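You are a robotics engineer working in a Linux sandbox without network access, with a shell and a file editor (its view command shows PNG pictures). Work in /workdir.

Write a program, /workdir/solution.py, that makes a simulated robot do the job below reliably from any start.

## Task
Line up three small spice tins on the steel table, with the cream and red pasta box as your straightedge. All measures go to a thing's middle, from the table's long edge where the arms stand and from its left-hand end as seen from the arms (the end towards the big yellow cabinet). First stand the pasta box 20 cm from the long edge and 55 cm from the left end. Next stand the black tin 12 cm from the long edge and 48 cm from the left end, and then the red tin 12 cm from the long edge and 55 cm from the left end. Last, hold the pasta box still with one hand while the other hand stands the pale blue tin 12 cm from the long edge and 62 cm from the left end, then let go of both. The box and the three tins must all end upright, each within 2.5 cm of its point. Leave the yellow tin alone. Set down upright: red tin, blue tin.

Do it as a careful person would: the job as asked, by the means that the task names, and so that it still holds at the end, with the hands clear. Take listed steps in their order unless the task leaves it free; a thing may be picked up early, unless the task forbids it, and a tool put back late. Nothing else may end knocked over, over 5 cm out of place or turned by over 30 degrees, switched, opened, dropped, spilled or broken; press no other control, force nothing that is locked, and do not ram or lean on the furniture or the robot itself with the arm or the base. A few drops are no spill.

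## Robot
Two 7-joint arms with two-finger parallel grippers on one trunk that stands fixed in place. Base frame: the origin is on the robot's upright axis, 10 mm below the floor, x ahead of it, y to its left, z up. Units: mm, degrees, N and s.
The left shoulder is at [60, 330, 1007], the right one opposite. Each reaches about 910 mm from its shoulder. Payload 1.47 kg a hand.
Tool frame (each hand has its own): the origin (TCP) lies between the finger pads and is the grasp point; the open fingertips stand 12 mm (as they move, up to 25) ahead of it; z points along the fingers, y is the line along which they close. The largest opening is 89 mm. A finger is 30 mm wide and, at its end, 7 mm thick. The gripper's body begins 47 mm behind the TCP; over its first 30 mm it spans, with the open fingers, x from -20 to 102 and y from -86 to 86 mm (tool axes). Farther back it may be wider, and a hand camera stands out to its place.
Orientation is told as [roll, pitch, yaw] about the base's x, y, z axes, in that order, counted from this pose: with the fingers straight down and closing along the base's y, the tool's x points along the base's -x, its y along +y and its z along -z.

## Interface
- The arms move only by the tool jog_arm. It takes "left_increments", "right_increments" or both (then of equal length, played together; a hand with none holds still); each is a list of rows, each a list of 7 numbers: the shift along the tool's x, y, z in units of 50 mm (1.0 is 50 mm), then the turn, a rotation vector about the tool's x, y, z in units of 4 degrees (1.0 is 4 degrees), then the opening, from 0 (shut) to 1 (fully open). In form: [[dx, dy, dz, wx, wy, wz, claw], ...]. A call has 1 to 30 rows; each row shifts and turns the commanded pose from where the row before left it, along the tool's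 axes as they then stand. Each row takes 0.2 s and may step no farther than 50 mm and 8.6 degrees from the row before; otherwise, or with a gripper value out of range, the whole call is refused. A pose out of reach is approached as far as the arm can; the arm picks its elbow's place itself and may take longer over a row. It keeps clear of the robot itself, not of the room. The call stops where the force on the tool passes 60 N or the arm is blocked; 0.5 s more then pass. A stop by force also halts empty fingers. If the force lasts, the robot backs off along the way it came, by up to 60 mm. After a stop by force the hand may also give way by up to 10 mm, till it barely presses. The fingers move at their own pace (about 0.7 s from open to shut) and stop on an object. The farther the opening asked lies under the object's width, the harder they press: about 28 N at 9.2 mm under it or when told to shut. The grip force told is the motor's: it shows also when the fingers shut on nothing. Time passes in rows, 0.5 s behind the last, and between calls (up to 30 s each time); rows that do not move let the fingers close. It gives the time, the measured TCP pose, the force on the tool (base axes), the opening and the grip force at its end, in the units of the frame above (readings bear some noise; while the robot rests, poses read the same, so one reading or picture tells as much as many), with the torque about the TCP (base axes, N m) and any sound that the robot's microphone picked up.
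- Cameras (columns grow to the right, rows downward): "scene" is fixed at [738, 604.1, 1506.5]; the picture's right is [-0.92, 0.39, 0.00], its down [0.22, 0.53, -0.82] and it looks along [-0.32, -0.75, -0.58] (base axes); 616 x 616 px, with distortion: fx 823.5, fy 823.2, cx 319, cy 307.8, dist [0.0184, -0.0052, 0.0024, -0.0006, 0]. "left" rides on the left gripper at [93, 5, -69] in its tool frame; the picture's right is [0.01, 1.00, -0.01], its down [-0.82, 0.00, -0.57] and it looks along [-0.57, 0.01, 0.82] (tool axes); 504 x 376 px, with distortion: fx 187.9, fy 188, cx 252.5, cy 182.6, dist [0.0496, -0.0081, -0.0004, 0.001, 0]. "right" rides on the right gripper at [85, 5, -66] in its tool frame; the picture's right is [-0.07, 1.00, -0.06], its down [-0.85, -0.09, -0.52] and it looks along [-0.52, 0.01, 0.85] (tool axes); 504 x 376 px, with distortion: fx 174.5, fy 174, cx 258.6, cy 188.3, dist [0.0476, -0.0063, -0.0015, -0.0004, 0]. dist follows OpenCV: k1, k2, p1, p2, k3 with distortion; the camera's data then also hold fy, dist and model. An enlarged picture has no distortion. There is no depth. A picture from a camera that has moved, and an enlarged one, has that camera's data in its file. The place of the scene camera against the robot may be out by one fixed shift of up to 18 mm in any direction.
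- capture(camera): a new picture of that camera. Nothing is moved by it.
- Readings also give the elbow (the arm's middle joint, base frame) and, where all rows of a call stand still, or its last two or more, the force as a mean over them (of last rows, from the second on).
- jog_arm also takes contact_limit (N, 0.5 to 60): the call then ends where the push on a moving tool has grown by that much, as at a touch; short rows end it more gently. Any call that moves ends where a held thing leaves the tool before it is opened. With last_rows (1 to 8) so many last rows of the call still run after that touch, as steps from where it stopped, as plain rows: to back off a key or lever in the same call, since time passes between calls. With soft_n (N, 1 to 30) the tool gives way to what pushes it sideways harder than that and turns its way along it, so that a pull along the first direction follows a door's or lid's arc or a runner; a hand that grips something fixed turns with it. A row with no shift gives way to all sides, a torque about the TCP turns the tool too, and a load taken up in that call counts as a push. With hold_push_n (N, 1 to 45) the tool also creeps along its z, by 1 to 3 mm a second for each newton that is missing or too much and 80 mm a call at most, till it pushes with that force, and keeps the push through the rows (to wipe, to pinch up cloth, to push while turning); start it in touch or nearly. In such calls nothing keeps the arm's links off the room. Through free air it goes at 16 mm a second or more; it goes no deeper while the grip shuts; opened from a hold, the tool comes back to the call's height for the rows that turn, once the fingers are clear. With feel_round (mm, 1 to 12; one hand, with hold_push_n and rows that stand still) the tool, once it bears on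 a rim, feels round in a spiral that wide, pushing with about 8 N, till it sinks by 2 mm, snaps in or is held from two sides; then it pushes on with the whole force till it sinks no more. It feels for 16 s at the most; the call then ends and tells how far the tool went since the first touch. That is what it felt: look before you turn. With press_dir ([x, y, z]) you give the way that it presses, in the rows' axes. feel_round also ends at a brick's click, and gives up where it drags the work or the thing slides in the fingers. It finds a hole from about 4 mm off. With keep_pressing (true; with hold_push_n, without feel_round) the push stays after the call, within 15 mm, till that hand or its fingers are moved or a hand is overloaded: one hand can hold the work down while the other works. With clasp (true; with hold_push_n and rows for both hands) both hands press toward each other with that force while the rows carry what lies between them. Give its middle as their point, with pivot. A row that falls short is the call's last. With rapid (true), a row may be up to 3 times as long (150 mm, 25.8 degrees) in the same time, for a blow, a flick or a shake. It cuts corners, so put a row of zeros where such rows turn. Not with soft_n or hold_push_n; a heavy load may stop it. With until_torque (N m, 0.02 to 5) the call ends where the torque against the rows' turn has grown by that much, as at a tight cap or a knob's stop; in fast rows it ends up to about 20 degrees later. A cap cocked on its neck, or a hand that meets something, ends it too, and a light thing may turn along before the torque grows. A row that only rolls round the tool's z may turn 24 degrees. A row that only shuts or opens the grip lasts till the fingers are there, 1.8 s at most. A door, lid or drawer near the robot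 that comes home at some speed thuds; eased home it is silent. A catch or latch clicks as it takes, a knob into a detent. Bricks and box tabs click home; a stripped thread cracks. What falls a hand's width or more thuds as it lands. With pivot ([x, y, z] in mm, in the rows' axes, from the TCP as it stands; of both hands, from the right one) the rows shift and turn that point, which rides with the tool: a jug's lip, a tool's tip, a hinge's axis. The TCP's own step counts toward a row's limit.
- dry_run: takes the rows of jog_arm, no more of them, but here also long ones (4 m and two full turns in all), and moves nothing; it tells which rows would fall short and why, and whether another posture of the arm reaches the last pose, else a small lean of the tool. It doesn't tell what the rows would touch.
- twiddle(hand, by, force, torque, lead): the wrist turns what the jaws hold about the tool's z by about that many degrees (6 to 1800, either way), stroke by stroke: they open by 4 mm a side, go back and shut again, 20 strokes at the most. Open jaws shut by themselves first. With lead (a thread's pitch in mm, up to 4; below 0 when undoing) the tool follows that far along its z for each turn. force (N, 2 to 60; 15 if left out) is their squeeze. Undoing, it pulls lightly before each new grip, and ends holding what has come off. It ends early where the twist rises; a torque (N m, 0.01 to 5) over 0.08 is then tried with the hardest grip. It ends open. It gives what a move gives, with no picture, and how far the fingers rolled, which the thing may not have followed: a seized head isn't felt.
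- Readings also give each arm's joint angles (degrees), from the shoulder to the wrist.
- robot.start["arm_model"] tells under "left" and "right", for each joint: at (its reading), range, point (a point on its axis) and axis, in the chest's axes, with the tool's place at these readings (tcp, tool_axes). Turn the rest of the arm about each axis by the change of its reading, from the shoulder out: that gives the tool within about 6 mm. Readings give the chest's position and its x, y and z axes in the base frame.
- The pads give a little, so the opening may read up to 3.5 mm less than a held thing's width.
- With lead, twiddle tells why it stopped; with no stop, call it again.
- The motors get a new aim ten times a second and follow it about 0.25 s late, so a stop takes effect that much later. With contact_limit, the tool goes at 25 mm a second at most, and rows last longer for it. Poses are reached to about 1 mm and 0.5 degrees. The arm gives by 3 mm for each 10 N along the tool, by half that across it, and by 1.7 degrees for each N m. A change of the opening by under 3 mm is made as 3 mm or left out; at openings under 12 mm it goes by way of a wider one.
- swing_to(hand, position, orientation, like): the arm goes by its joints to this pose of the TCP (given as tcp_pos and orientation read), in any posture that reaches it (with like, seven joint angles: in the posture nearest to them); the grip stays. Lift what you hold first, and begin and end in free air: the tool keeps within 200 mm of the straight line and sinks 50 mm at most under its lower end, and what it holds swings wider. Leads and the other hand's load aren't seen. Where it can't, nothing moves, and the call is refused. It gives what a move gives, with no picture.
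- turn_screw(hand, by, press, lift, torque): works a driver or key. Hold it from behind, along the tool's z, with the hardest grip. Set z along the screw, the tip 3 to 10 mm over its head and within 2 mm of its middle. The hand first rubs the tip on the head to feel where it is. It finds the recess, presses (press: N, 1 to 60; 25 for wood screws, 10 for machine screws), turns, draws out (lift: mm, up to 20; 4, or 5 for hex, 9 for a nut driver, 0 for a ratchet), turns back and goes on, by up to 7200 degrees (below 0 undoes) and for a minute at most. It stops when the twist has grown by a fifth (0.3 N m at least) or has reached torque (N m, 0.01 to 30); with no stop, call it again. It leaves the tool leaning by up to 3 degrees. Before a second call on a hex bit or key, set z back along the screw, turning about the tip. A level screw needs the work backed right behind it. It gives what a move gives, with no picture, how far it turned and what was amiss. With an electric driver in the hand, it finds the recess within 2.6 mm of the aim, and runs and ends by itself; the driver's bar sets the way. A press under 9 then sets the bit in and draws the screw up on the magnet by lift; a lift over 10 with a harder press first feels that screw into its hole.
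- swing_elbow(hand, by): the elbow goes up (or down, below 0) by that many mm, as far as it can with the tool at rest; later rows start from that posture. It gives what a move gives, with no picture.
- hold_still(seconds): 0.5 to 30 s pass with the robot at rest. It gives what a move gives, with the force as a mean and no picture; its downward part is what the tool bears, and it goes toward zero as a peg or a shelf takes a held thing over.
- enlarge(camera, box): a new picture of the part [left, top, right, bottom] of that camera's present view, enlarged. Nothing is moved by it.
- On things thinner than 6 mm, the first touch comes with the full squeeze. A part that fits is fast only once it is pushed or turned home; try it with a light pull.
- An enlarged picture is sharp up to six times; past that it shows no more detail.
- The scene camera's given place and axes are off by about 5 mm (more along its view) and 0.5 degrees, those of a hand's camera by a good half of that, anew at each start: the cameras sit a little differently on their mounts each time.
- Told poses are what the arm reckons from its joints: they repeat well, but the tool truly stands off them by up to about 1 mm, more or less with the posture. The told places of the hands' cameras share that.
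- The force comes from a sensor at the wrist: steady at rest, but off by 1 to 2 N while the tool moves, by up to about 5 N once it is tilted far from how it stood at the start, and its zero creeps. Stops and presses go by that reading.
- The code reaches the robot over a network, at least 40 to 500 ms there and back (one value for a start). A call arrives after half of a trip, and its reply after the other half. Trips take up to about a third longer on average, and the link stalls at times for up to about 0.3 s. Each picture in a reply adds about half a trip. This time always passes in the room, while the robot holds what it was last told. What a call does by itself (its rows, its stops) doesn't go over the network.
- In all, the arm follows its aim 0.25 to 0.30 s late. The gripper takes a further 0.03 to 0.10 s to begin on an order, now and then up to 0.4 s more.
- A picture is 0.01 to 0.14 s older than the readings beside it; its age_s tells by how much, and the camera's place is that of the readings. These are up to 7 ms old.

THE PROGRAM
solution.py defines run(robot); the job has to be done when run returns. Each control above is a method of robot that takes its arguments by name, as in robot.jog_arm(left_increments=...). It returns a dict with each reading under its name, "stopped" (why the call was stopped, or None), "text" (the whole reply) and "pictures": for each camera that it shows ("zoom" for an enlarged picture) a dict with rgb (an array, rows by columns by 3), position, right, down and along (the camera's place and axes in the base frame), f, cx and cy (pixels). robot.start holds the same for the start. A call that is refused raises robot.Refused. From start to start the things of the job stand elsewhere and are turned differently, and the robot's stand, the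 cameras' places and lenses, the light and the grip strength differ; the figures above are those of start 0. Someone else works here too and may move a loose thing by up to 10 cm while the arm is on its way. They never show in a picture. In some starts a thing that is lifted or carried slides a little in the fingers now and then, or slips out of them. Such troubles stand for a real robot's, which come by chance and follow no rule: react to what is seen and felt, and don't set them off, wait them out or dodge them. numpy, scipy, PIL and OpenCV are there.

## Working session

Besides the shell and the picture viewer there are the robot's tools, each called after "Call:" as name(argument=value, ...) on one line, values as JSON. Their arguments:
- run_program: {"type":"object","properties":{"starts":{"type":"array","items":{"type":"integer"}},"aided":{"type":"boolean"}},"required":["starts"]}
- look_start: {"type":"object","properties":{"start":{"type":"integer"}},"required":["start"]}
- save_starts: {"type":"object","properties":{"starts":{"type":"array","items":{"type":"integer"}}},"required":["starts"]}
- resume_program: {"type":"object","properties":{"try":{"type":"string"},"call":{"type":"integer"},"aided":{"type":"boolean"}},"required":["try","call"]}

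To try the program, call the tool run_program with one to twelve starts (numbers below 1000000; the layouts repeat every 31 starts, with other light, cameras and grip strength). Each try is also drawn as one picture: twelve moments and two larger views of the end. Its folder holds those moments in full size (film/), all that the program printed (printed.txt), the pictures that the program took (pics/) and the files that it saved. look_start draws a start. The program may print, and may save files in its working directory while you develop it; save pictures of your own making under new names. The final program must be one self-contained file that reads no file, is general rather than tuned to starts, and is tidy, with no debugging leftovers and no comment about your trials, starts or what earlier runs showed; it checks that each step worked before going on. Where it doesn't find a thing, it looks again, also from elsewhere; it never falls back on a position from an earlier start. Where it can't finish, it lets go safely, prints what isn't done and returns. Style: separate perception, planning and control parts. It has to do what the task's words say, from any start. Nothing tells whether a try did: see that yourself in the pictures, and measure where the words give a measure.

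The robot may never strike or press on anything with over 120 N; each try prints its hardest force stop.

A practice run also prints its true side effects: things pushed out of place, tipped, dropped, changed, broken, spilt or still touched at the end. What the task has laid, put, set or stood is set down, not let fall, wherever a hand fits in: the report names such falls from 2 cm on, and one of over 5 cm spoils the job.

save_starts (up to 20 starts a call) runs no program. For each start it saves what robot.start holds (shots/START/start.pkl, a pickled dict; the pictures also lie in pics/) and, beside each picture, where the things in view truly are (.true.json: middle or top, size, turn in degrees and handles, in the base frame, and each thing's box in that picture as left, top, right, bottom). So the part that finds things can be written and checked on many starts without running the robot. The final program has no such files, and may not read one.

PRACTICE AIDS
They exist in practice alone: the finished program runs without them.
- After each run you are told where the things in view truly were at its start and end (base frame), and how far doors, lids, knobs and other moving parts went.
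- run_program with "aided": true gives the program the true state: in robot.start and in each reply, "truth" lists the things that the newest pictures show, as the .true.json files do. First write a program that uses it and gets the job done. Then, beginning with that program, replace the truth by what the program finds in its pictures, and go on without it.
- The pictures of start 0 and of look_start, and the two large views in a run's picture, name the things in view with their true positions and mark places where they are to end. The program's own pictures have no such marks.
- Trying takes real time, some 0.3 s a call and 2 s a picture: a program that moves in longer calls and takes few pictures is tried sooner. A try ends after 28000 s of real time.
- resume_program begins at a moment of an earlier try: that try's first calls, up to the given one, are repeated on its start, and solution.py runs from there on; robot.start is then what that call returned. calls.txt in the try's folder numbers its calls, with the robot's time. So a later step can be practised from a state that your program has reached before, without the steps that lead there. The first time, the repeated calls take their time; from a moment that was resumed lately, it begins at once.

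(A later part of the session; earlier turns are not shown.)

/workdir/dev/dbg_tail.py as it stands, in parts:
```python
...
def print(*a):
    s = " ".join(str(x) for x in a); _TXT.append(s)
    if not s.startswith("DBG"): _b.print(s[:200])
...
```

```bash
cd /workdir; sed -n '1250,$p' solution.py
```

```text
EASY_POSTURE = [-35, -30, 0, 90, 20, 85, -30]


class Arms:
    """The two arms: readings, checked moves and pictures."""

    def __init__(self, robot):
        self.robot, self.state = robot, robot.start
        self.asked_opening = {hand: MAX_OPENING for hand in HANDS}
        self.camera = {hand: (robot.start["pictures"][hand]["position"] - self.position(hand)) @ self.axes(hand)
                       for hand in HANDS}

    def position(self, hand):
        return np.array(self.state[hand + "_tcp_pos"], float)

    def axes(self, hand):
        return Rotation.from_euler("xyz", self.state[hand + "_orientation"], degrees=True).as_matrix() @ FINGERS_DOWN

    def pose(self, hand):
        position, (x, y, z) = self.position(hand), self.axes(hand).T
        return np.array([*position, unwound(hand, position, bearing(y) + 90), np.degrees(np.arctan2(x[2], -z[2]))])

    def opening(self, hand):
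        return self.state[hand + "_width"]

    def force(self, hand):
        """The force on the tool along its heading, across it and up."""
        heading = self.pose(hand)[3]
        return np.array([level(heading), level(heading + 90), UP]) @ self.state[hand + "_contact_force"]

    def spheres(self, hand, pose=None):
        pose = self.pose(hand) if pose is None else pose
        return np.vstack([riding(pose, hand_spheres(self.opening(hand), self.camera[hand])), arm_posture(hand, pose)[0]])

    def view(self, hand, picture=None):
        picture = picture or self._call("capture", camera=hand)["pictures"][hand]
        return View(hand, picture, np.vstack([self.spheres(one) for one in HANDS]))

    def _call(self, control, **arguments):
        try:
            return getattr(self.robot, control)(**arguments)
        except self.robot.Refused as refusal:
            raise Trouble(f"{control} was refused: {refusal}") from refusal

    def _rows(self, hand, poses):
        position, axes, rows = self.position(hand), self.axes(hand), []
        for pose in poses:
            turn = Rotation.from_matrix(axes.T @ tool_axes(pose)).as_rotvec(degrees=True)
            rows.append([*((pose[:3] - position) @ axes / 50), *(turn / 4), self.asked_opening[hand] / MAX_OPENING])
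            position, axes = pose[:3], tool_axes(pose)
        return {hand + "_increments": np.array(rows).tolist()}

    def reaches(self, hand, knots):
        """Whether the robot itself finds this path in reach."""
        knots = np.vstack([self.pose(hand), knots])
        marks = np.cumsum(travel(knots)) / travel(knots).sum()
        parts = np.sort(np.append(marks, np.linspace(0, 1, MOST_ROWS + 2 - len(marks))[1:-1]))
        text = self._call("dry_run", **self._rows(hand, resampled(knots, parts)))["text"]
        return "fall short" not in text

    def move(self, paths, pace, contact=None):
        """Move each hand through its knots, all in time with each other.

        Returns None at the end of the way, TOUCH where the contact limit was met, or else why it stopped.
        """
        timed = {}
        for hand, knots in paths.items():
            knots = np.vstack([self.pose(hand), knots])
            legs = np.diff(knots, axis=0)
            rows = np.maximum(norm(legs[:, :3]) / pace[0], norm(legs[:, 3:]) / pace[1])
            timed[hand] = knots, np.append(0, np.cumsum(rows + 1e-6))
        count = int(np.ceil(max(marks[-1] for _, marks in timed.values())))
        # The last row stands still, so that the arm has settled when it is read.
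        for parts in np.array_split(np.append(np.arange(1, count + 1) / count, 1), count // MOST_ROWS + 1):
            order, aims = {} if contact is None else {"contact_limit": float(contact)}, {}
            for hand, (knots, marks) in timed.items():
                poses = np.column_stack([np.interp(parts * marks[-1], marks, values) for values in knots.T])
                order.update(self._rows(hand, poses))
                aims[hand] = poses[-1]
            self.state = self._call("jog_arm", **order)
            if self.state["stopped"]:
                return TOUCH if "force on the tool changed" in self.state["stopped"] else self.state["stopped"]
            for hand, aim in aims.items():
                if apart(aim, self.pose(hand)) > 10:
                    return f"the {hand} hand fell short"
        return None

    def go(self, paths, pace):
        """A move that has to run to its end."""
        stopped = self.move(paths, pace)
        if stopped:
            raise Trouble(stopped)

    def unwind(self, hand):
        """With the hand in free air: bring the arm back to the posture in the middle of its joints' ranges."""
        joints = self.state[hand + "_joint angles"]
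        if max(abs(joints[2]), abs(joints[4]) - 45) > 30:
            with suppress(Trouble):
                self.state = self._call("swing_to", hand=hand, like=EASY_POSTURE, position=self.position(hand).tolist(),
                                        orientation=list(self.state[hand + "_orientation"]))

    def keep_elbow_up(self, hand, allowed=55):
        """Bring a drifting elbow back to the top, where the plans expect it."""
        drift = arm_posture(hand, self.pose(hand))[0][-1, :3] - self.state[hand + "_elbow"]
        if norm(drift) > allowed and drift[2] > 5:
            with suppress(Trouble):
                self.state = self._call("swing_elbow", hand=hand, by=float(drift[2] + 20))

    def set_fingers(self, hand, opening):
        self.asked_opening[hand] = float(np.clip(opening, 0, MAX_OPENING))
        row = [0.0] * 6 + [self.asked_opening[hand] / MAX_OPENING]
        self.state = self._call("jog_arm", **{hand + "_increments": [row, row]})

    def holds(self, hand):
        """Whether the fingers have stopped on something short of the opening asked."""
        return self.opening(hand) > self.asked_opening[hand] + 4 and self.state[hand + "_grasp_force"] > 5


# =====================================================================================
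# The task
# =====================================================================================

# Poses above everything on the table from which the hand cameras look it over.
STATIONS = {
    "left": np.array([[360, 150, 1400, 10, 42], [560, 70, 1330, -15, 35], [720, 280, 1290, -10, 40],
                      [540, 530, 1315, -35, 35], [360, 490, 1400, -20, 42]], float),
    "right": np.array([[340, -660, 1370, 10, 42], [520, -620, 1295, 15, 35], [720, -300, 1290, 10, 40],
                       [580, -80, 1330, 20, 35], [360, -150, 1400, -10, 42]], float),
}
# Shifts of all stations, for looking again from elsewhere.
OTHER_SIGHTS = np.array([[0, 0, 0, 0, 0], [-50, 45, -10, -8, -4], [-50, -45, -10, 8, -4], [-20, 0, -15, 0, -10]], float)
REST = {"left": np.array([400, 470, 1340, 0, 35.0]), "right": np.array([400, -470, 1340, 0, 35.0])}
STATIONS_FACE = np.array([650.0, -120.0, 0.0])  # stations and rests swing along where the work lies far from here
LABELS = {"box": "pasta box", "black": "black tin", "red": "red tin", "blue": "pale blue tin"}
WELL_PLACED, STILL_PLACED, STILL_STRAIGHT = (14, 7), (18, 65), (18, 15)  # mm and degrees off the goal
SQUEEZE = 12.0  # how far under a thing's width the fingers are told to shut
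AWKWARD = 20.0  # the cost of a transfer from which a stopover is weighed against it
MOST_ROUNDS, MOST_STOPOVERS = 24, 4


class Job:
    """Looks the table over, does the first step that is not done, and looks again."""

    def __init__(self, robot):
        self.arms = Arms(robot)
        self.first_views = [self.arms.view(hand, robot.start["pictures"][hand]) for hand in HANDS]
        self.mounts = self.table = self.scene = None
        self.stood, self.done = set(), set()  # set down at the goal; seen to stand there
        self.blocked_grasps, self.missed = [], []
        self.moves = dict.fromkeys(GOALS, 0)  # how often each thing has been carried somewhere

    def work(self):
        self.raise_hands()
        sight = 0
        for _ in range(MOST_ROUNDS):
            if sight == len(OTHER_SIGHTS):
                break
            try:
                self.rest()
                sight += 1
                self.survey(OTHER_SIGHTS[sight - 1])
                if not self.left_to_do():
                    return
                plan = self.plan(self.left_to_do()[0])
                sight = 0
                self.carry_out(plan)
            except Trouble as trouble:
                print("Looking again:", trouble)
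        self.rest()

    def left_to_do(self):
        return [name for name in GOALS if name not in self.done]

    # Looking

    def look(self, hand):
        return self.corrected(self.arms.view(hand))

    def corrected(self, view):
        view = copy(view)
        view.origin, view.axes = remounted(view, self.mounts[view.hand])
        return view

    def swing(self, hand):
        """How far, in coarse steps, the hand's stations are swung round its shoulder to face the work."""
        work = self.table.point(*GOALS["box"]) if self.table else STATIONS_FACE
        return 25 * round(wrap(bearing(work - SHOULDER[hand]) - bearing(STATIONS_FACE - SHOULDER[hand])) / 25)

    def swung(self, hand, pose):
        return turned(pose, SHOULDER[hand], self.swing(hand))

    def tour(self, shift):
        """The views from all stations. The hands end at their rests."""
        views = []
        for stations in zip(*(STATIONS[hand] + shift for hand in HANDS)):
            self.arms.move({hand: self.swung(hand, pose) for hand, pose in zip(HANDS, stations)}, FAST)
            for hand in HANDS:
                views.append(self.arms.view(hand))
                self.arms.keep_elbow_up(hand, allowed=140)
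        self.arms.go({hand: self.swung(hand, REST[hand]) for hand in HANDS}, FAST)
        for hand in HANDS:
            self.arms.unwind(hand)
            self.arms.keep_elbow_up(hand, allowed=140)
        return views

    def locate_table(self, views):
        self.mounts = mount_errors(self.first_views + views)
        self.table = find_table([self.corrected(view) for view in views]) or self.table
        if self.table is None:
            raise Trouble("the table's edges were not found")

    def survey(self, shift):
        views = self.tour(shift)
        if self.table is None:
            self.locate_table(views)
            if any(map(self.swing, HANDS)):
                earlier, views = views, self.tour(shift)
                self.locate_table(earlier + views)
        self.scene = understand([self.corrected(view) for view in views], self.table)
        self.done = {name for name in self.stood
                     if self.scene.in_place(name, *(STILL_PLACED if name in self.done else WELL_PLACED))}
        # The box may have been swivelled for a hand to hold it; in the end it is to run along the row again.
        if not self.left_to_do() and not self.scene.in_place("box", *STILL_STRAIGHT):
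            self.done.remove("box")

    def newly_missed(self, thing):
        """Note that a thing was missed at its place. False if a survey has already overruled that once."""
        new = not any(thing.near(earlier, 6, 4) for earlier in self.missed)
        self.missed.append(thing)
        return new

    def others_moved(self, hand, name):
        """Whether anything but the thing that this hand is about has left its place. A held box blinds a camera."""
        views = [self.look(one) for one in HANDS if not self.arms.holds(one) or (one == hand and name != "box")]
        return any(is_gone(views, thing) and self.newly_missed(thing)
                   for thing in self.scene.things.values() if thing.name != name)

    def look_closely(self, hand, thing):
        """How far a thing stands off its known place, as long as that is little and nothing else has moved."""
        seen = confirm(self.look(hand), thing)
        found = seen is not None and seen.near(thing, 12, 7)
        if not found and self.newly_missed(thing):
            raise Trouble(f"the {LABELS[thing.name]} is not where it was")
        if self.others_moved(hand, thing.name):
            raise Trouble("something has been moved")
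        return seen.foot - thing.foot if found and not seen.near(thing, 6, 7) else np.zeros(3)

    # Choosing

    def planner(self, hand, without=None, other_pose=None):
        other_arm = self.arms.spheres(OTHER[hand], other_pose)
        return Planner(hand, self.arms.camera[hand], Space(self.scene, without, other_arm))

    def planners(self, without):
        return [self.planner(hand, without) for hand in HANDS]

    def holds(self, goal):
        """Holds on the box that leave the other hand room at this goal, each with that hand's planner."""
        thing = self.scene.things[goal.name]
        hands = [hand for hand in HANDS if has_room(self.planner(hand, goal.name), goal)]
        for hand in sorted(hands, key=lambda hand: norm(thing.foot + goal.foot - 2 * SHOULDER[hand])):
            for hold in plan_holds(self.planner(OTHER[hand], "box"), self.scene.things["box"]):
                planner = self.planner(hand, goal.name, hold.pose)
                if has_room(planner, goal) and self.in_reach(OTHER[hand], hold):
                    yield hold, planner

    def could_hold(self, box, goal):
        trial = copy(self)
        trial.scene = replace(self.scene, things={**self.scene.things, "box": box})
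        return any(trial.holds(goal))

    def swivels_for_a_hold(self, goal):
        """If the box cannot be held as it stands: ways to turn its end towards the farther arm, with a little to spare."""
        box = self.scene.things["box"]
        shoulder = max(SHOULDER.values(), key=lambda shoulder: norm(goal.foot - shoulder))
        sense = np.sign(wrap(bearing(box.foot - shoulder) - box.heading, 180))
        least = next((angle for angle in range(0, 50, 5)
                      if self.could_hold(replace(box, heading=box.heading + sense * angle), goal)), None)
        for spare in (10, 5, 0) if least else ():
            yield from plan_swivels(self.planners("box"), box, box.heading + sense * (least + spare))

    def to_goal(self, goal, firm):
        thing = self.scene.things[goal.name]
        if goal.name != WITH_BOX_HELD:
            return plan_transfers(self.planners(goal.name), thing, goal, firm)
        return (replace(plan, hold=hold) for hold, planner in self.holds(goal) for plan in plan_transfers([planner], thing, goal))

    def stopovers(self, name):
        if self.moves[name] >= MOST_STOPOVERS:
            return []
        planners = finishers = self.planners(name)
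        goal = self.scene.goal(name)
        if name == WITH_BOX_HELD:
            finishers = [next(group)[1] for _, group in groupby(self.holds(goal), key=lambda pair: pair[1].hand)]
        return plan_stopovers(planners, finishers, self.scene, self.scene.things[name], goal)

    def choices(self, name):
        """Transfers to the goal; failing good ones, those that bring the thing or the box to a better place."""
        thing, goal = self.scene.things[name], self.scene.goal(name)
        if name == "box" and thing.near(goal, WELL_PLACED[0], 90):
            yield from plan_swivels(self.planners(name), thing, goal.heading)
        plans = self.to_goal(goal, firm=True)
        for plan in plans:
            if plan.cost > AWKWARD + STOPOVER_COST * self.moves[name]:
                plans = chain([plan], plans)
                break
            yield plan
        yield from merge(plans, self.stopovers(name), key=lambda plan: plan.cost)
        if name == "box":
            yield from plan_turns(self.planners(name), thing, goal)

    def last_resorts(self, name):
        """Transfers with a lesser grip or to just beside the goal, then those that turn the box or move a later tin away."""
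        thing, goals = self.scene.things[name], goal_choices(self.scene, name)
        for goal in goals if name == "box" else goals[1:]:
            yield from self.to_goal(goal, firm=False)
        if name == "box":
            yield from plan_pushes(self.planners(name), thing, goals[0])
        if name == WITH_BOX_HELD:
            yield from self.swivels_for_a_hold(goals[0])
        later = [self.scene.things[other] for other in self.left_to_do()[1:] if other in self.scene.things]
        for crowded, other in product((thing, goals[0]), later):
            if crowded.distance(other.middle) < 90:
                for place in spare_places(self.scene, other, thing):
                    yield from plan_transfers(self.planners(other.name), other, place)

    def in_reach(self, hand, grasp, *further):
        if any(apart(pose, grasp.pose) < 20 for pose in self.blocked_grasps):
            return False
        way, _ = self.planner(hand).path(self.arms.pose(hand), grasp.above, grasp.opening)
        return way is not None and self.arms.reaches(hand, np.vstack([way[1:], grasp.pose, *further]))

    def workable(self, plan):
        outline = resampled(plan.path, np.linspace(0, 1, 8))
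        return self.in_reach(plan.hand, plan.pick, outline, plan.place.pose, plan.place.above)

    def plan(self, name):
        if name not in self.scene.things:
            raise Trouble(f"the {LABELS[name]} was not found")
        roomier = self.scene.with_room_round(name)
        for scene, plans in ((self.scene, self.choices), (roomier, self.choices), (roomier, self.last_resorts)):
            self.scene = scene
            for plan in filter(self.workable, plans(name)):
                return plan
        raise Trouble(f"no way was found to move the {LABELS[name]}")

    # Moving

    def raise_hands(self):
        """From the start pose: up first, then round to face the table."""
        paths = {}
        for hand in HANDS:
            pose = self.arms.pose(hand)
            outward = (pose[:3] - SHOULDER[hand]) * [1, 1, 0]
            pose[:3] = SHOULDER[hand] + unit(outward) * min(norm(outward), 400) + 280 * UP
            paths[hand] = [pose, [*pose[:3], 0, 35]]
        self.arms.move(paths, FAST)

    def travel_to(self, hand, pose, opening):
        path, _ = self.planner(hand).path(self.arms.pose(hand), pose, opening)
        if path is None:
            raise Trouble(f"no clear way for the {hand} hand")
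        self.arms.asked_opening[hand] = opening
        legs = int(travel(path).sum() / 170) + 1
        for parts in np.linspace(0, 1, 8 * legs + 1)[1:].reshape(legs, 8):
            self.arms.go({hand: resampled(path, parts)}, FAST)
            self.arms.keep_elbow_up(hand)

    def rest(self):
        """Take the hands that are down among the things up to their rest, the higher one first."""
        for hand in sorted(HANDS, key=lambda hand: -self.arms.position(hand)[2]):
            if self.scene and self.arms.position(hand)[2] < self.table.top + TALLEST + 30:
                self.travel_to(hand, self.swung(hand, REST[hand]), self.arms.asked_opening[hand])
            self.arms.asked_opening[hand] = MAX_OPENING

    def approach(self, hand, name, grasp):
        """Bring the hand down to a thing. Returns the grasp as a close look has corrected it."""
        self.travel_to(hand, grasp.above, grasp.opening)
        shift = self.look_closely(hand, self.scene.things[name])
        grasp = replace(grasp, pose=shifted(grasp.pose, shift), above=shifted(grasp.above, shift))
        if self.arms.move({hand: [grasp.above, grasp.pose]}, NEAR, contact=7):
            self.blocked_grasps.append(grasp.pose)
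            self.arms.go({hand: grasp.above}, NEAR)
            raise Trouble(f"the hand did not get to the {LABELS[name]}")
        return grasp

    def take(self, hand, name, grasp):
        """Shut the hand on a thing. Returns the grasp as it was made and the force on the empty hand."""
        arms, thing = self.arms, self.scene.things[name]
        grasp = self.approach(hand, name, grasp)
        empty = arms.force(hand)
        arms.set_fingers(hand, thing.size[1] - SQUEEZE)
        if not arms.holds(hand):
            self.let_go(hand, grasp)
            raise Trouble(f"the fingers missed the {LABELS[name]}")
        return grasp, empty

    def let_go(self, hand, grasp):
        self.arms.set_fingers(hand, grasp.opening)
        way_out = grasp.above[:3] - grasp.pose[:3]
        way_out[2] = max(grasp.above[2] - self.arms.position(hand)[2], 20)
        self.arms.go({hand: shifted(self.arms.pose(hand), way_out)}, NEAR)

    def lower(self, hand, grasp, weight):
        """Lower what the hand holds till the table takes it. Returns whether it got there."""
        return self.arms.move({hand: shifted(grasp.pose, -8 * UP)}, FEELING, contact=4 + weight) in (TOUCH, None)

    def carry(self, plan):
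        """Carry in short legs till anything is touched or seen to have moved. Returns how far along the path it got."""
        arms, hand, path, at = self.arms, plan.hand, plan.path, 0
        hanging = arms.force(hand)
        for _ in range(len(path) // 8 + 5):
            leg = path[at:at + 9]
            if len(leg) == 1 or not arms.holds(hand) or self.others_moved(hand, plan.goal.name):
                break
            # The force reading drifts as the hand tilts.
            stopped = arms.move({hand: leg[1:]}, CARRYING, contact=3.5 + np.ptp(leg[:, 4]) / 15)
            at += np.argmin([apart(pose, arms.pose(hand)) for pose in leg]) if stopped else len(leg) - 1
            arms.keep_elbow_up(hand)
            if stopped not in (TOUCH, None) or norm(arms.force(hand) - hanging) > 2.3 + np.ptp(path[:at + 1, 4]) / 18:
                break
        return at

    def land_early(self, plan, pick, at, weight):
        """Set the load down at the last free spot on its way, or else where it was taken."""
        back = max(np.flatnonzero(plan.landings[:at]), default=0)
        self.arms.move({plan.hand: plan.path[back:at + 1][::-1]}, CARRYING, contact=8 + weight)
        pose = plan.path[back] * [1, 1, 0, 1, 1] + plan.place.pose * [0, 0, 1, 0, 0]
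        spot = replace(plan.place, pose=pose, above=shifted(pose, 85 * UP)) if back else pick
        self.lower(plan.hand, spot, weight)
        self.let_go(plan.hand, spot)
        return back

    def push(self, plan):
        ready = self.approach(plan.hand, "box", plan.pick)
        self.arms.move({plan.hand: shifted(plan.path, (ready.pose - plan.pick.pose)[:3])}, FEELING, contact=12)
        self.scene.things["box"] = plan.goal
        self.arms.go({plan.hand: [ready.pose, ready.above]}, NEAR)

    def turn(self, plan):
        pick, _ = self.take(plan.hand, "box", plan.pick)
        self.arms.move({plan.hand: shifted(plan.path, (pick.pose - plan.pick.pose)[:3])}, NEAR, contact=15)
        self.scene.things["box"] = plan.goal
        self.stood.add("box")
        self.let_go(plan.hand, plan.place)

    def transfer(self, plan):
        arms, hand, name = self.arms, plan.hand, plan.goal.name
        pick, empty = self.take(hand, name, plan.pick)
        arms.move({hand: plan.path[0]}, CARRYING)
        weight = np.clip(empty[2] - arms.force(hand)[2], 0, 15)
        at = self.carry(plan)
        self.scene.things[name] = carried_to(plan, at)
        if at == len(plan.path) - 1 and arms.holds(hand) and self.lower(hand, plan.place, weight):
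            self.stood.add(name)
            self.moves[name] += 1
            return self.let_go(hand, plan.place)
        if arms.holds(hand):
            self.scene.things[name] = carried_to(plan, self.land_early(plan, pick, at, weight))
            raise Trouble(f"the {LABELS[name]} was held up on its way and set down")
        self.let_go(hand, replace(plan.place, above=shifted(plan.place.pose, 85 * UP)))
        raise Trouble(f"the {LABELS[name]} slipped out of the fingers")

    def carry_out(self, plan):
        self.stood.discard(plan.goal.name)
        if plan.landings is None:
            return self.turn(plan) if plan.pick.opening else self.push(plan)
        if plan.hold is None:
            return self.transfer(plan)
        hold, _ = self.take(OTHER[plan.hand], "box", plan.hold)
        try:
            self.transfer(plan)
        finally:
            self.let_go(OTHER[plan.hand], hold)


def run(robot):
    job = Job(robot)
    try:
        job.work()
    except Trouble as trouble:
        print("Stopped:", trouble)
    for name in job.left_to_do():
        print(f"Not done: the {LABELS[name]} was not seen standing at its place.")
```

```bash
cd /workdir; nproc; awk 'length>130' solution.py | wc -l; python3 - <<'E'
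import ast,re
s=open('solution.py').read(); t=ast.parse(s)
names=set()
for n in ast.walk(t):
    if isinstance(n,(ast.FunctionDef,ast.ClassDef)): names.add(n.name)
    if isinstance(n,(ast.Import,ast.ImportFrom)): names|={a.asname or a.name for a in n.names}
for n in t.body:
    if isinstance(n,ast.Assign):
        for x in ast.walk(n.targets[0]):
            if isinstance(x,ast.Name): names.add(x.id)
print([n for n in names if len(re.findall(r'\b'+n+r'\b',s))<2])
E
cp solution.py dev/solution_031.py; cat dev/chk.py
```

```text
2
0
[]
"""stdin rows: start edge_x edge_y yaw box(x y) black(x y) red(x y) blue(x y)"""
import sys,numpy as np
for l in sys.stdin:
    if not l.strip(): continue
    s,ex,ey,yaw,*p=map(float,l.split()); h=np.radians(yaw-90); i=np.array([np.cos(h),np.sin(h)]); a=np.array([i[1],-i[0]])
    P=np.reshape(p,(4,2))-[ex,ey]; M=np.column_stack([P@i+130,P@a+700])
    print(int(s),np.round(np.linalg.norm(M-[(200,550),(120,480),(120,550),(120,620)],axis=1),1))
```

Call:
run_program(starts=[327,328,329,330,331,332,333,334,335,336,337,338])

```text
start 327: the program ran to its end; ended at 519 s after 276 calls; force stops 0; side effects: none; picture: runs/031_start327/film.png
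truly, at the start (base frame, mm): pasta box middle [704.0, 181.0, 997.0], turned 83.0 degrees; sorting table edge top [500.0, -348.0, 896.0], turned 83.0 degrees; pepper tin middle [575.0, 97.0, 927.0], turned -82.0 degrees; chilli powder tin middle [504.0, -8.0, 927.0], turned -154.0 degrees; aniseed tin middle [558.0, -342.0, 927.0], turned -1.0 degrees; passata bottle middle [640.0, -49.0, 1006.0], turned 32.0 degrees
truly, at the end (base frame, mm): pasta box middle [588.0, -207.0, 997.0], turned 83.0 degrees; sorting table edge top [500.0, -348.0, 896.0], turned 83.0 degrees; pepper tin middle [516.0, -129.0, 927.0], turned -82.0 degrees; chilli powder tin middle [509.0, -199.0, 927.0], turned -154.0 degrees; aniseed tin middle [501.0, -269.0, 927.0], turned 0.0 degrees

start 328: the program ran to its end; ended at 492 s after 230 calls; force stops 0; side effects: none; picture: runs/031_start328/film.png
truly, at the start (base frame, mm): pasta box middle [731.0, 43.0, 1002.0], turned 87.0 degrees; sorting table edge top [591.0, -321.0, 905.0], turned 87.0 degrees; pepper tin middle [599.0, 105.0, 936.0], turned -178.0 degrees; chilli powder tin middle [531.0, 35.0, 936.0], turned 88.0 degrees; aniseed tin middle [637.0, -399.0, 936.0], turned -157.0 degrees; coffee brick middle [651.0, 251.0, 976.0], turned 119.0 degrees
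truly, at the end (base frame, mm): pasta box middle [668.0, -176.0, 1002.0], turned 87.0 degrees; sorting table edge top [591.0, -321.0, 905.0], turned 87.0 degrees; pepper tin middle [592.0, -102.0, 936.0], turned 160.0 degrees; chilli powder tin middle [589.0, -172.0, 936.0], turned 50.0 degrees; aniseed tin middle [586.0, -240.0, 936.0], turned -148.0 degrees

start 329: the program ran to its end; ended at 482 s after 262 calls; force stops 0; side effects: none; picture: runs/031_start329/film.png
truly, at the start (base frame, mm): pasta box middle [739.0, 108.0, 979.0], turned 84.0 degrees; sorting table edge top [592.0, -312.0, 890.0], turned 84.0 degrees; pepper tin middle [650.0, 191.0, 921.0], turned 31.0 degrees; chilli powder tin middle [556.0, 85.0, 921.0], turned 26.0 degrees; aniseed tin middle [649.0, -383.0, 921.0], turned -29.0 degrees
truly, at the end (base frame, mm): pasta box middle [677.0, -169.0, 979.0], turned 84.0 degrees; sorting table edge top [592.0, -312.0, 890.0], turned 84.0 degrees; pepper tin middle [603.0, -93.0, 921.0], turned 31.0 degrees; chilli powder tin middle [594.0, -161.0, 921.0], turned -14.0 degrees; aniseed tin middle [590.0, -231.0, 921.0], turned -2.0 degrees
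Looking again: the red tin is not where it was

start 330: the program ran to its end; ended at 535 s after 295 calls; force stops 0; side effects: none; picture: runs/031_start330/film.png
truly, at the start (base frame, mm): pasta box middle [741.0, 142.0, 997.0], turned 95.0 degrees; sorting table edge top [620.0, -231.0, 906.0], turned 95.0 degrees; pepper tin middle [608.0, 226.0, 937.0], turned -169.0 degrees; chilli powder tin middle [502.0, 85.0, 937.0], turned -91.0 degrees; aniseed tin middle [723.0, -288.0, 937.0], turned 146.0 degrees
truly, at the end (base frame, mm): pasta box middle [676.0, -76.0, 997.0], turned 95.0 degrees; sorting table edge top [620.0, -231.0, 906.0], turned 95.0 degrees; pepper tin middle [592.0, -13.0, 937.0], turned 176.0 degrees; chilli powder tin middle [599.0, -82.0, 937.0], turned -113.0 degrees; aniseed tin middle [605.0, -153.0, 937.0], turned 137.0 degrees
Looking again: the red tin is not where it was

start 331: the program ran to its end; ended at 405 s after 232 calls; force stops 0; side effects: none; picture: runs/031_start331/film.png
truly, at the start (base frame, mm): pasta box middle [625.0, 194.0, 993.0], turned 92.0 degrees; sorting table edge top [543.0, -279.0, 902.0], turned 92.0 degrees; pepper tin middle [497.0, 237.0, 933.0], turned 4.0 degrees; chilli powder tin middle [427.0, 137.0, 933.0], turned -71.0 degrees; aniseed tin middle [592.0, -265.0, 933.0], turned -98.0 degrees; coffee brick middle [585.0, -453.0, 975.0], turned -105.0 degrees
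truly, at the end (base frame, mm): pasta box middle [610.0, -130.0, 993.0], turned 92.0 degrees; sorting table edge top [543.0, -279.0, 902.0], turned 92.0 degrees; pepper tin middle [528.0, -63.0, 933.0], turned -10.0 degrees; chilli powder tin middle [531.0, -133.0, 933.0], turned -124.0 degrees; aniseed tin middle [533.0, -202.0, 933.0], turned -91.0 degrees; coffee brick middle [585.0, -453.0, 975.0], turned -105.0 degrees

start 332: the program ran to its end; ended at 445 s after 225 calls; force stops 0; side effects: none; picture: runs/031_start332/film.png
truly, at the start (base frame, mm): pasta box middle [725.0, 139.0, 993.0], turned 88.0 degrees; sorting table edge top [543.0, -265.0, 891.0], turned 88.0 degrees; pepper tin middle [576.0, 184.0, 922.0], turned 142.0 degrees; chilli powder tin middle [467.0, 83.0, 922.0], turned 171.0 degrees; aniseed tin middle [532.0, -372.0, 922.0], turned 12.0 degrees; wine bottle middle [597.0, 336.0, 1033.0], turned 132.0 degrees; milk carton middle [707.0, -359.0, 994.0], turned 176.0 degrees
truly, at the end (base frame, mm): pasta box middle [615.0, -121.0, 993.0], turned 87.0 degrees; sorting table edge top [543.0, -265.0, 891.0], turned 88.0 degrees; pepper tin middle [543.0, -46.0, 922.0], turned 128.0 degrees; chilli powder tin middle [537.0, -116.0, 922.0], turned 156.0 degrees; aniseed tin middle [531.0, -190.0, 922.0], turned 20.0 degrees; wine bottle middle [597.0, 336.0, 1033.0], turned 132.0 degrees

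start 333: the program ran to its end; ended at 423 s after 223 calls; force stops 0; side effects: none; picture: runs/031_start333/film.png
truly, at the start (base frame, mm): pasta box middle [679.0, 80.0, 988.0], turned 92.0 degrees; sorting table edge top [575.0, -266.0, 893.0], turned 92.0 degrees; pepper tin middle [585.0, 114.0, 924.0], turned 130.0 degrees; chilli powder tin middle [470.0, -24.0, 924.0], turned -41.0 degrees; aniseed tin middle [522.0, -394.0, 924.0], turned -21.0 degrees
truly, at the end (base frame, mm): pasta box middle [641.0, -119.0, 988.0], turned 93.0 degrees; sorting table edge top [575.0, -266.0, 893.0], turned 92.0 degrees; pepper tin middle [559.0, -48.0, 924.0], turned 136.0 degrees; chilli powder tin middle [563.0, -116.0, 924.0], turned -23.0 degrees; aniseed tin middle [563.0, -188.0, 924.0], turned -13.0 degrees

start 334: the program ran to its end; ended at 487 s after 269 calls; force stops 0; side effects: none; picture: runs/031_start334/film.png
truly, at the start (base frame, mm): pasta box middle [739.0, 214.0, 1002.0], turned 95.0 degrees; sorting table edge top [583.0, -244.0, 905.0], turned 95.0 degrees; pepper tin middle [654.0, 120.0, 936.0], turned 129.0 degrees; chilli powder tin middle [465.0, 63.0, 936.0], turned -71.0 degrees; aniseed tin middle [686.0, -217.0, 936.0], turned 100.0 degrees; vinegar bottle middle [552.0, 199.0, 1025.0], turned -9.0 degrees; coffee brick middle [533.0, -380.0, 983.0], turned -21.0 degrees
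truly, at the end (base frame, mm): pasta box middle [637.0, -88.0, 1002.0], turned 95.0 degrees; sorting table edge top [583.0, -244.0, 905.0], turned 95.0 degrees; pepper tin middle [552.0, -25.0, 936.0], turned 99.0 degrees; chilli powder tin middle [559.0, -92.0, 936.0], turned -49.0 degrees; aniseed tin middle [564.0, -165.0, 936.0], turned 77.0 degrees; coffee brick middle [533.0, -380.0, 983.0], turned -21.0 degrees

start 335: the program ran to its end; ended at 437 s after 228 calls; force stops 0; side effects: none; picture: runs/031_start335/film.png
truly, at the start (base frame, mm): pasta box middle [722.0, 104.0, 992.0], turned 88.0 degrees; sorting table edge top [599.0, -278.0, 900.0], turned 88.0 degrees; pepper tin middle [616.0, 244.0, 931.0], turned 178.0 degrees; chilli powder tin middle [561.0, 41.0, 931.0], turned 160.0 degrees; aniseed tin middle [615.0, -262.0, 931.0], turned 157.0 degrees
truly, at the end (base frame, mm): pasta box middle [673.0, -130.0, 992.0], turned 88.0 degrees; sorting table edge top [599.0, -278.0, 900.0], turned 88.0 degrees; pepper tin middle [595.0, -59.0, 931.0], turned 157.0 degrees; chilli powder tin middle [593.0, -127.0, 931.0], turned 143.0 degrees; aniseed tin middle [590.0, -197.0, 931.0], turned 157.0 degrees

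start 336: the program ran to its end; ended at 480 s after 271 calls; force stops 0; side effects: none; picture: runs/031_start336/film.png
truly, at the start (base frame, mm): pasta box middle [747.0, 222.0, 987.0], turned 91.0 degrees; sorting table edge top [587.0, -214.0, 895.0], turned 91.0 degrees; pepper tin middle [634.0, 166.0, 926.0], turned 8.0 degrees; chilli powder tin middle [528.0, 108.0, 926.0], turned 35.0 degrees; aniseed tin middle [694.0, -168.0, 926.0], turned -94.0 degrees
truly, at the end (base frame, mm): pasta box middle [652.0, -63.0, 987.0], turned 91.0 degrees; sorting table edge top [587.0, -214.0, 895.0], turned 91.0 degrees; pepper tin middle [571.0, 5.0, 926.0], turned -22.0 degrees; chilli powder tin middle [573.0, -66.0, 926.0], turned 12.0 degrees; aniseed tin middle [575.0, -134.0, 926.0], turned -116.0 degrees; passata bottle middle [536.0, 279.0, 1005.0], turned -126.0 degrees

start 337: the program ran to its end; ended at 770 s after 337 calls; force stops 0; side effects: none; picture: runs/031_start337/film.png
truly, at the start (base frame, mm): pasta box middle [684.0, -466.0, 987.0], turned 41.0 degrees; sorting table edge top [209.0, -597.0, 899.0], turned 41.0 degrees; pepper tin middle [567.0, -318.0, 930.0], turned -116.0 degrees; chilli powder tin middle [443.0, -397.0, 930.0], turned 111.0 degrees; aniseed tin middle [273.0, -605.0, 930.0], turned 45.0 degrees
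truly, at the end (base frame, mm): pasta box middle [366.0, -550.0, 987.0], turned 41.0 degrees; sorting table edge top [209.0, -597.0, 899.0], turned 41.0 degrees; pepper tin middle [369.0, -444.0, 930.0], turned -123.0 degrees; chilli powder tin middle [315.0, -489.0, 930.0], turned 126.0 degrees; aniseed tin middle [266.0, -536.0, 930.0], turned 45.0 degrees

start 338: the program ran to its end; ended at 841 s after 402 calls; force stops 0; side effects: none; picture: runs/031_start338/film.png
truly, at the start (base frame, mm): pasta box middle [810.0, 213.0, 1000.0], turned 90.0 degrees; sorting table edge top [631.0, -199.0, 898.0], turned 90.0 degrees; pepper tin middle [583.0, 263.0, 929.0], turned -79.0 degrees; chilli powder tin middle [567.0, 125.0, 929.0], turned 169.0 degrees; aniseed tin middle [724.0, -299.0, 929.0], turned 44.0 degrees
truly, at the end (base frame, mm): pasta box middle [700.0, -49.0, 1000.0], turned -90.0 degrees; sorting table edge top [631.0, -199.0, 898.0], turned 90.0 degrees; pepper tin middle [619.0, 20.0, 929.0], turned -105.0 degrees; chilli powder tin middle [618.0, -51.0, 929.0], turned 142.0 degrees; aniseed tin middle [621.0, -116.0, 929.0], turned 67.0 degrees
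Looking again: the pasta box was held up on its way and set down
Looking again: the pasta box slipped out of the fingers
```

```bash
cd /workdir; python3 dev/chk.py <<'E'
327 500 -348 83 588 -207 516 -129 509 -199 501 -269
328 591 -321 87 668 -176 592 -102 589 -172 586 -240
329 592 -312 84 677 -169 603 -93 594 -161 590 -231
330 620 -231 95 676 -76 592 -13 599 -82 605 -153
331 543 -279 92 610 -130 528 -63 531 -133 533 -202
332 543 -265 88 615 -121 543 -46 537 -116 531 -190
333 575 -266 92 641 -119 559 -48 563 -116 563 -188
334 583 -244 95 637 -88 552 -25 559 -92 564 -165
335 599 -278 88 673 -130 595 -59 593 -127 590 -197
336 587 -214 91 652 -63 571 5 573 -66 575 -134
337 209 -597 41 366 -550 369 -444 315 -489 266 -536
338 631 -199 90 700 -49 619 20 618 -51 621 -116
E
cat dev/synthA.log dev/synthB.log | grep -c ok; grep -h -v "^[0-9]* ok rounds [0-9]* cpu [0-9]*$" dev/synthA.log dev/synthB.log; cat /tmp/bash_jobs.1000/4aa7775ce760/rc; ls runs/031_start338; df -h /workdir | tail -1
```

```text
327 [0.7 1.1 1.3 2. ]
328 [1.4 1.3 1.3 1. ]
329 [1.2 2.2 3.8 0.6]
330 [0.8 1.2 2.1 2.1]
331 [4.1 4.4 4.8 3.8]
332 [4.7 2.6 1.8 7.1]
333 [5.5 2.3 3.3 1.8]
334 [2.7 2.  3.6 2.1]
335 [1.3 2.1 1.4 1.9]
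336 [2.4 2.3 2.3 0.6]
337 [2.6 1.2 2.1 3.3]
338 [1.  2.2 3.6 3. ]
45
0 FAIL rounds 4 cpu 212 robot [-496  402] h2 box [273 307] black [155 341] red [112 248] blue [213 661] yellow [405 470] [(139, 803, 40, 220), (360, 788, 32, 240)] ['no way was found to move the pale blue tin']
37 FAIL rounds 2 cpu 705 robot [-493  470] h3 box [346 164] black [ 92 159] red [116 392] blue [111 678] yellow [352 470] [(198, 60, 32, 240), (54, 880, 45, 145), (205, 316, 48, 200)] ['no way was found to move the pasta box']
calls.txt
film
film.png
pics
printed.txt
solution.py
/dev/vda        252G  3.1G   79G   4% /cat: /tmp/bash_jobs.1000/4aa7775ce760/rc: No such file or directory
```

View /workdir/runs/031_start338/film.png

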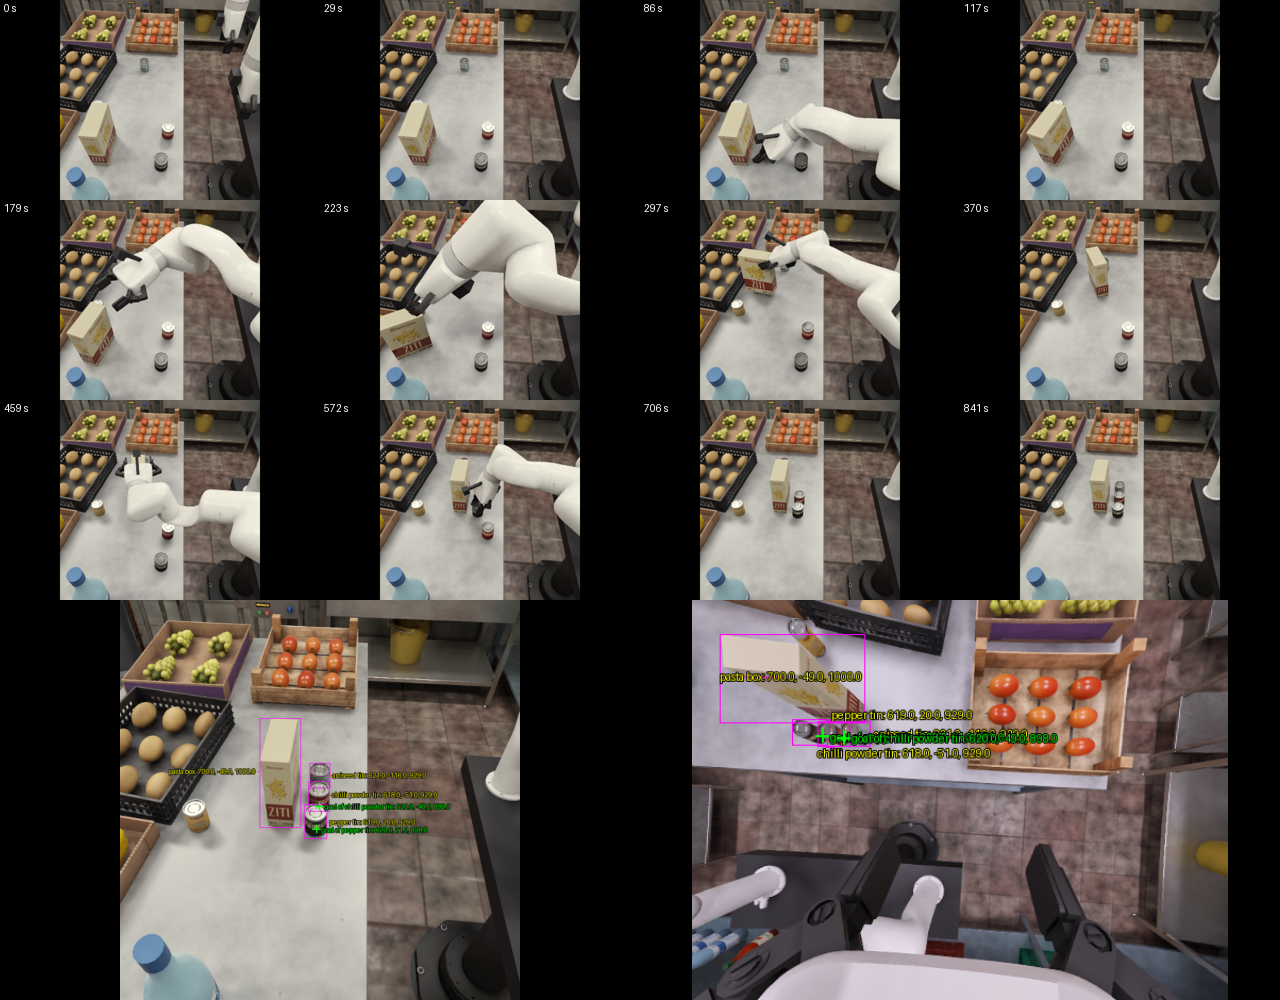

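```bash
cd /workdir; kill -- -$(cat /tmp/bash_jobs.1000/4aa7775ce760/pid) 2>/dev/null; cmp solution.py dev/solution_031.py && echo same; grep -il "thud" runs/031_*/calls.txt runs/031_*/printed.txt; sed -n 1,3p runs/031_start338/calls.txt | cut -c1-250
```

```text
same
1 4.1 s jog_arm
2 8.0 s jog_arm
3 11.6 s jog_arm
```

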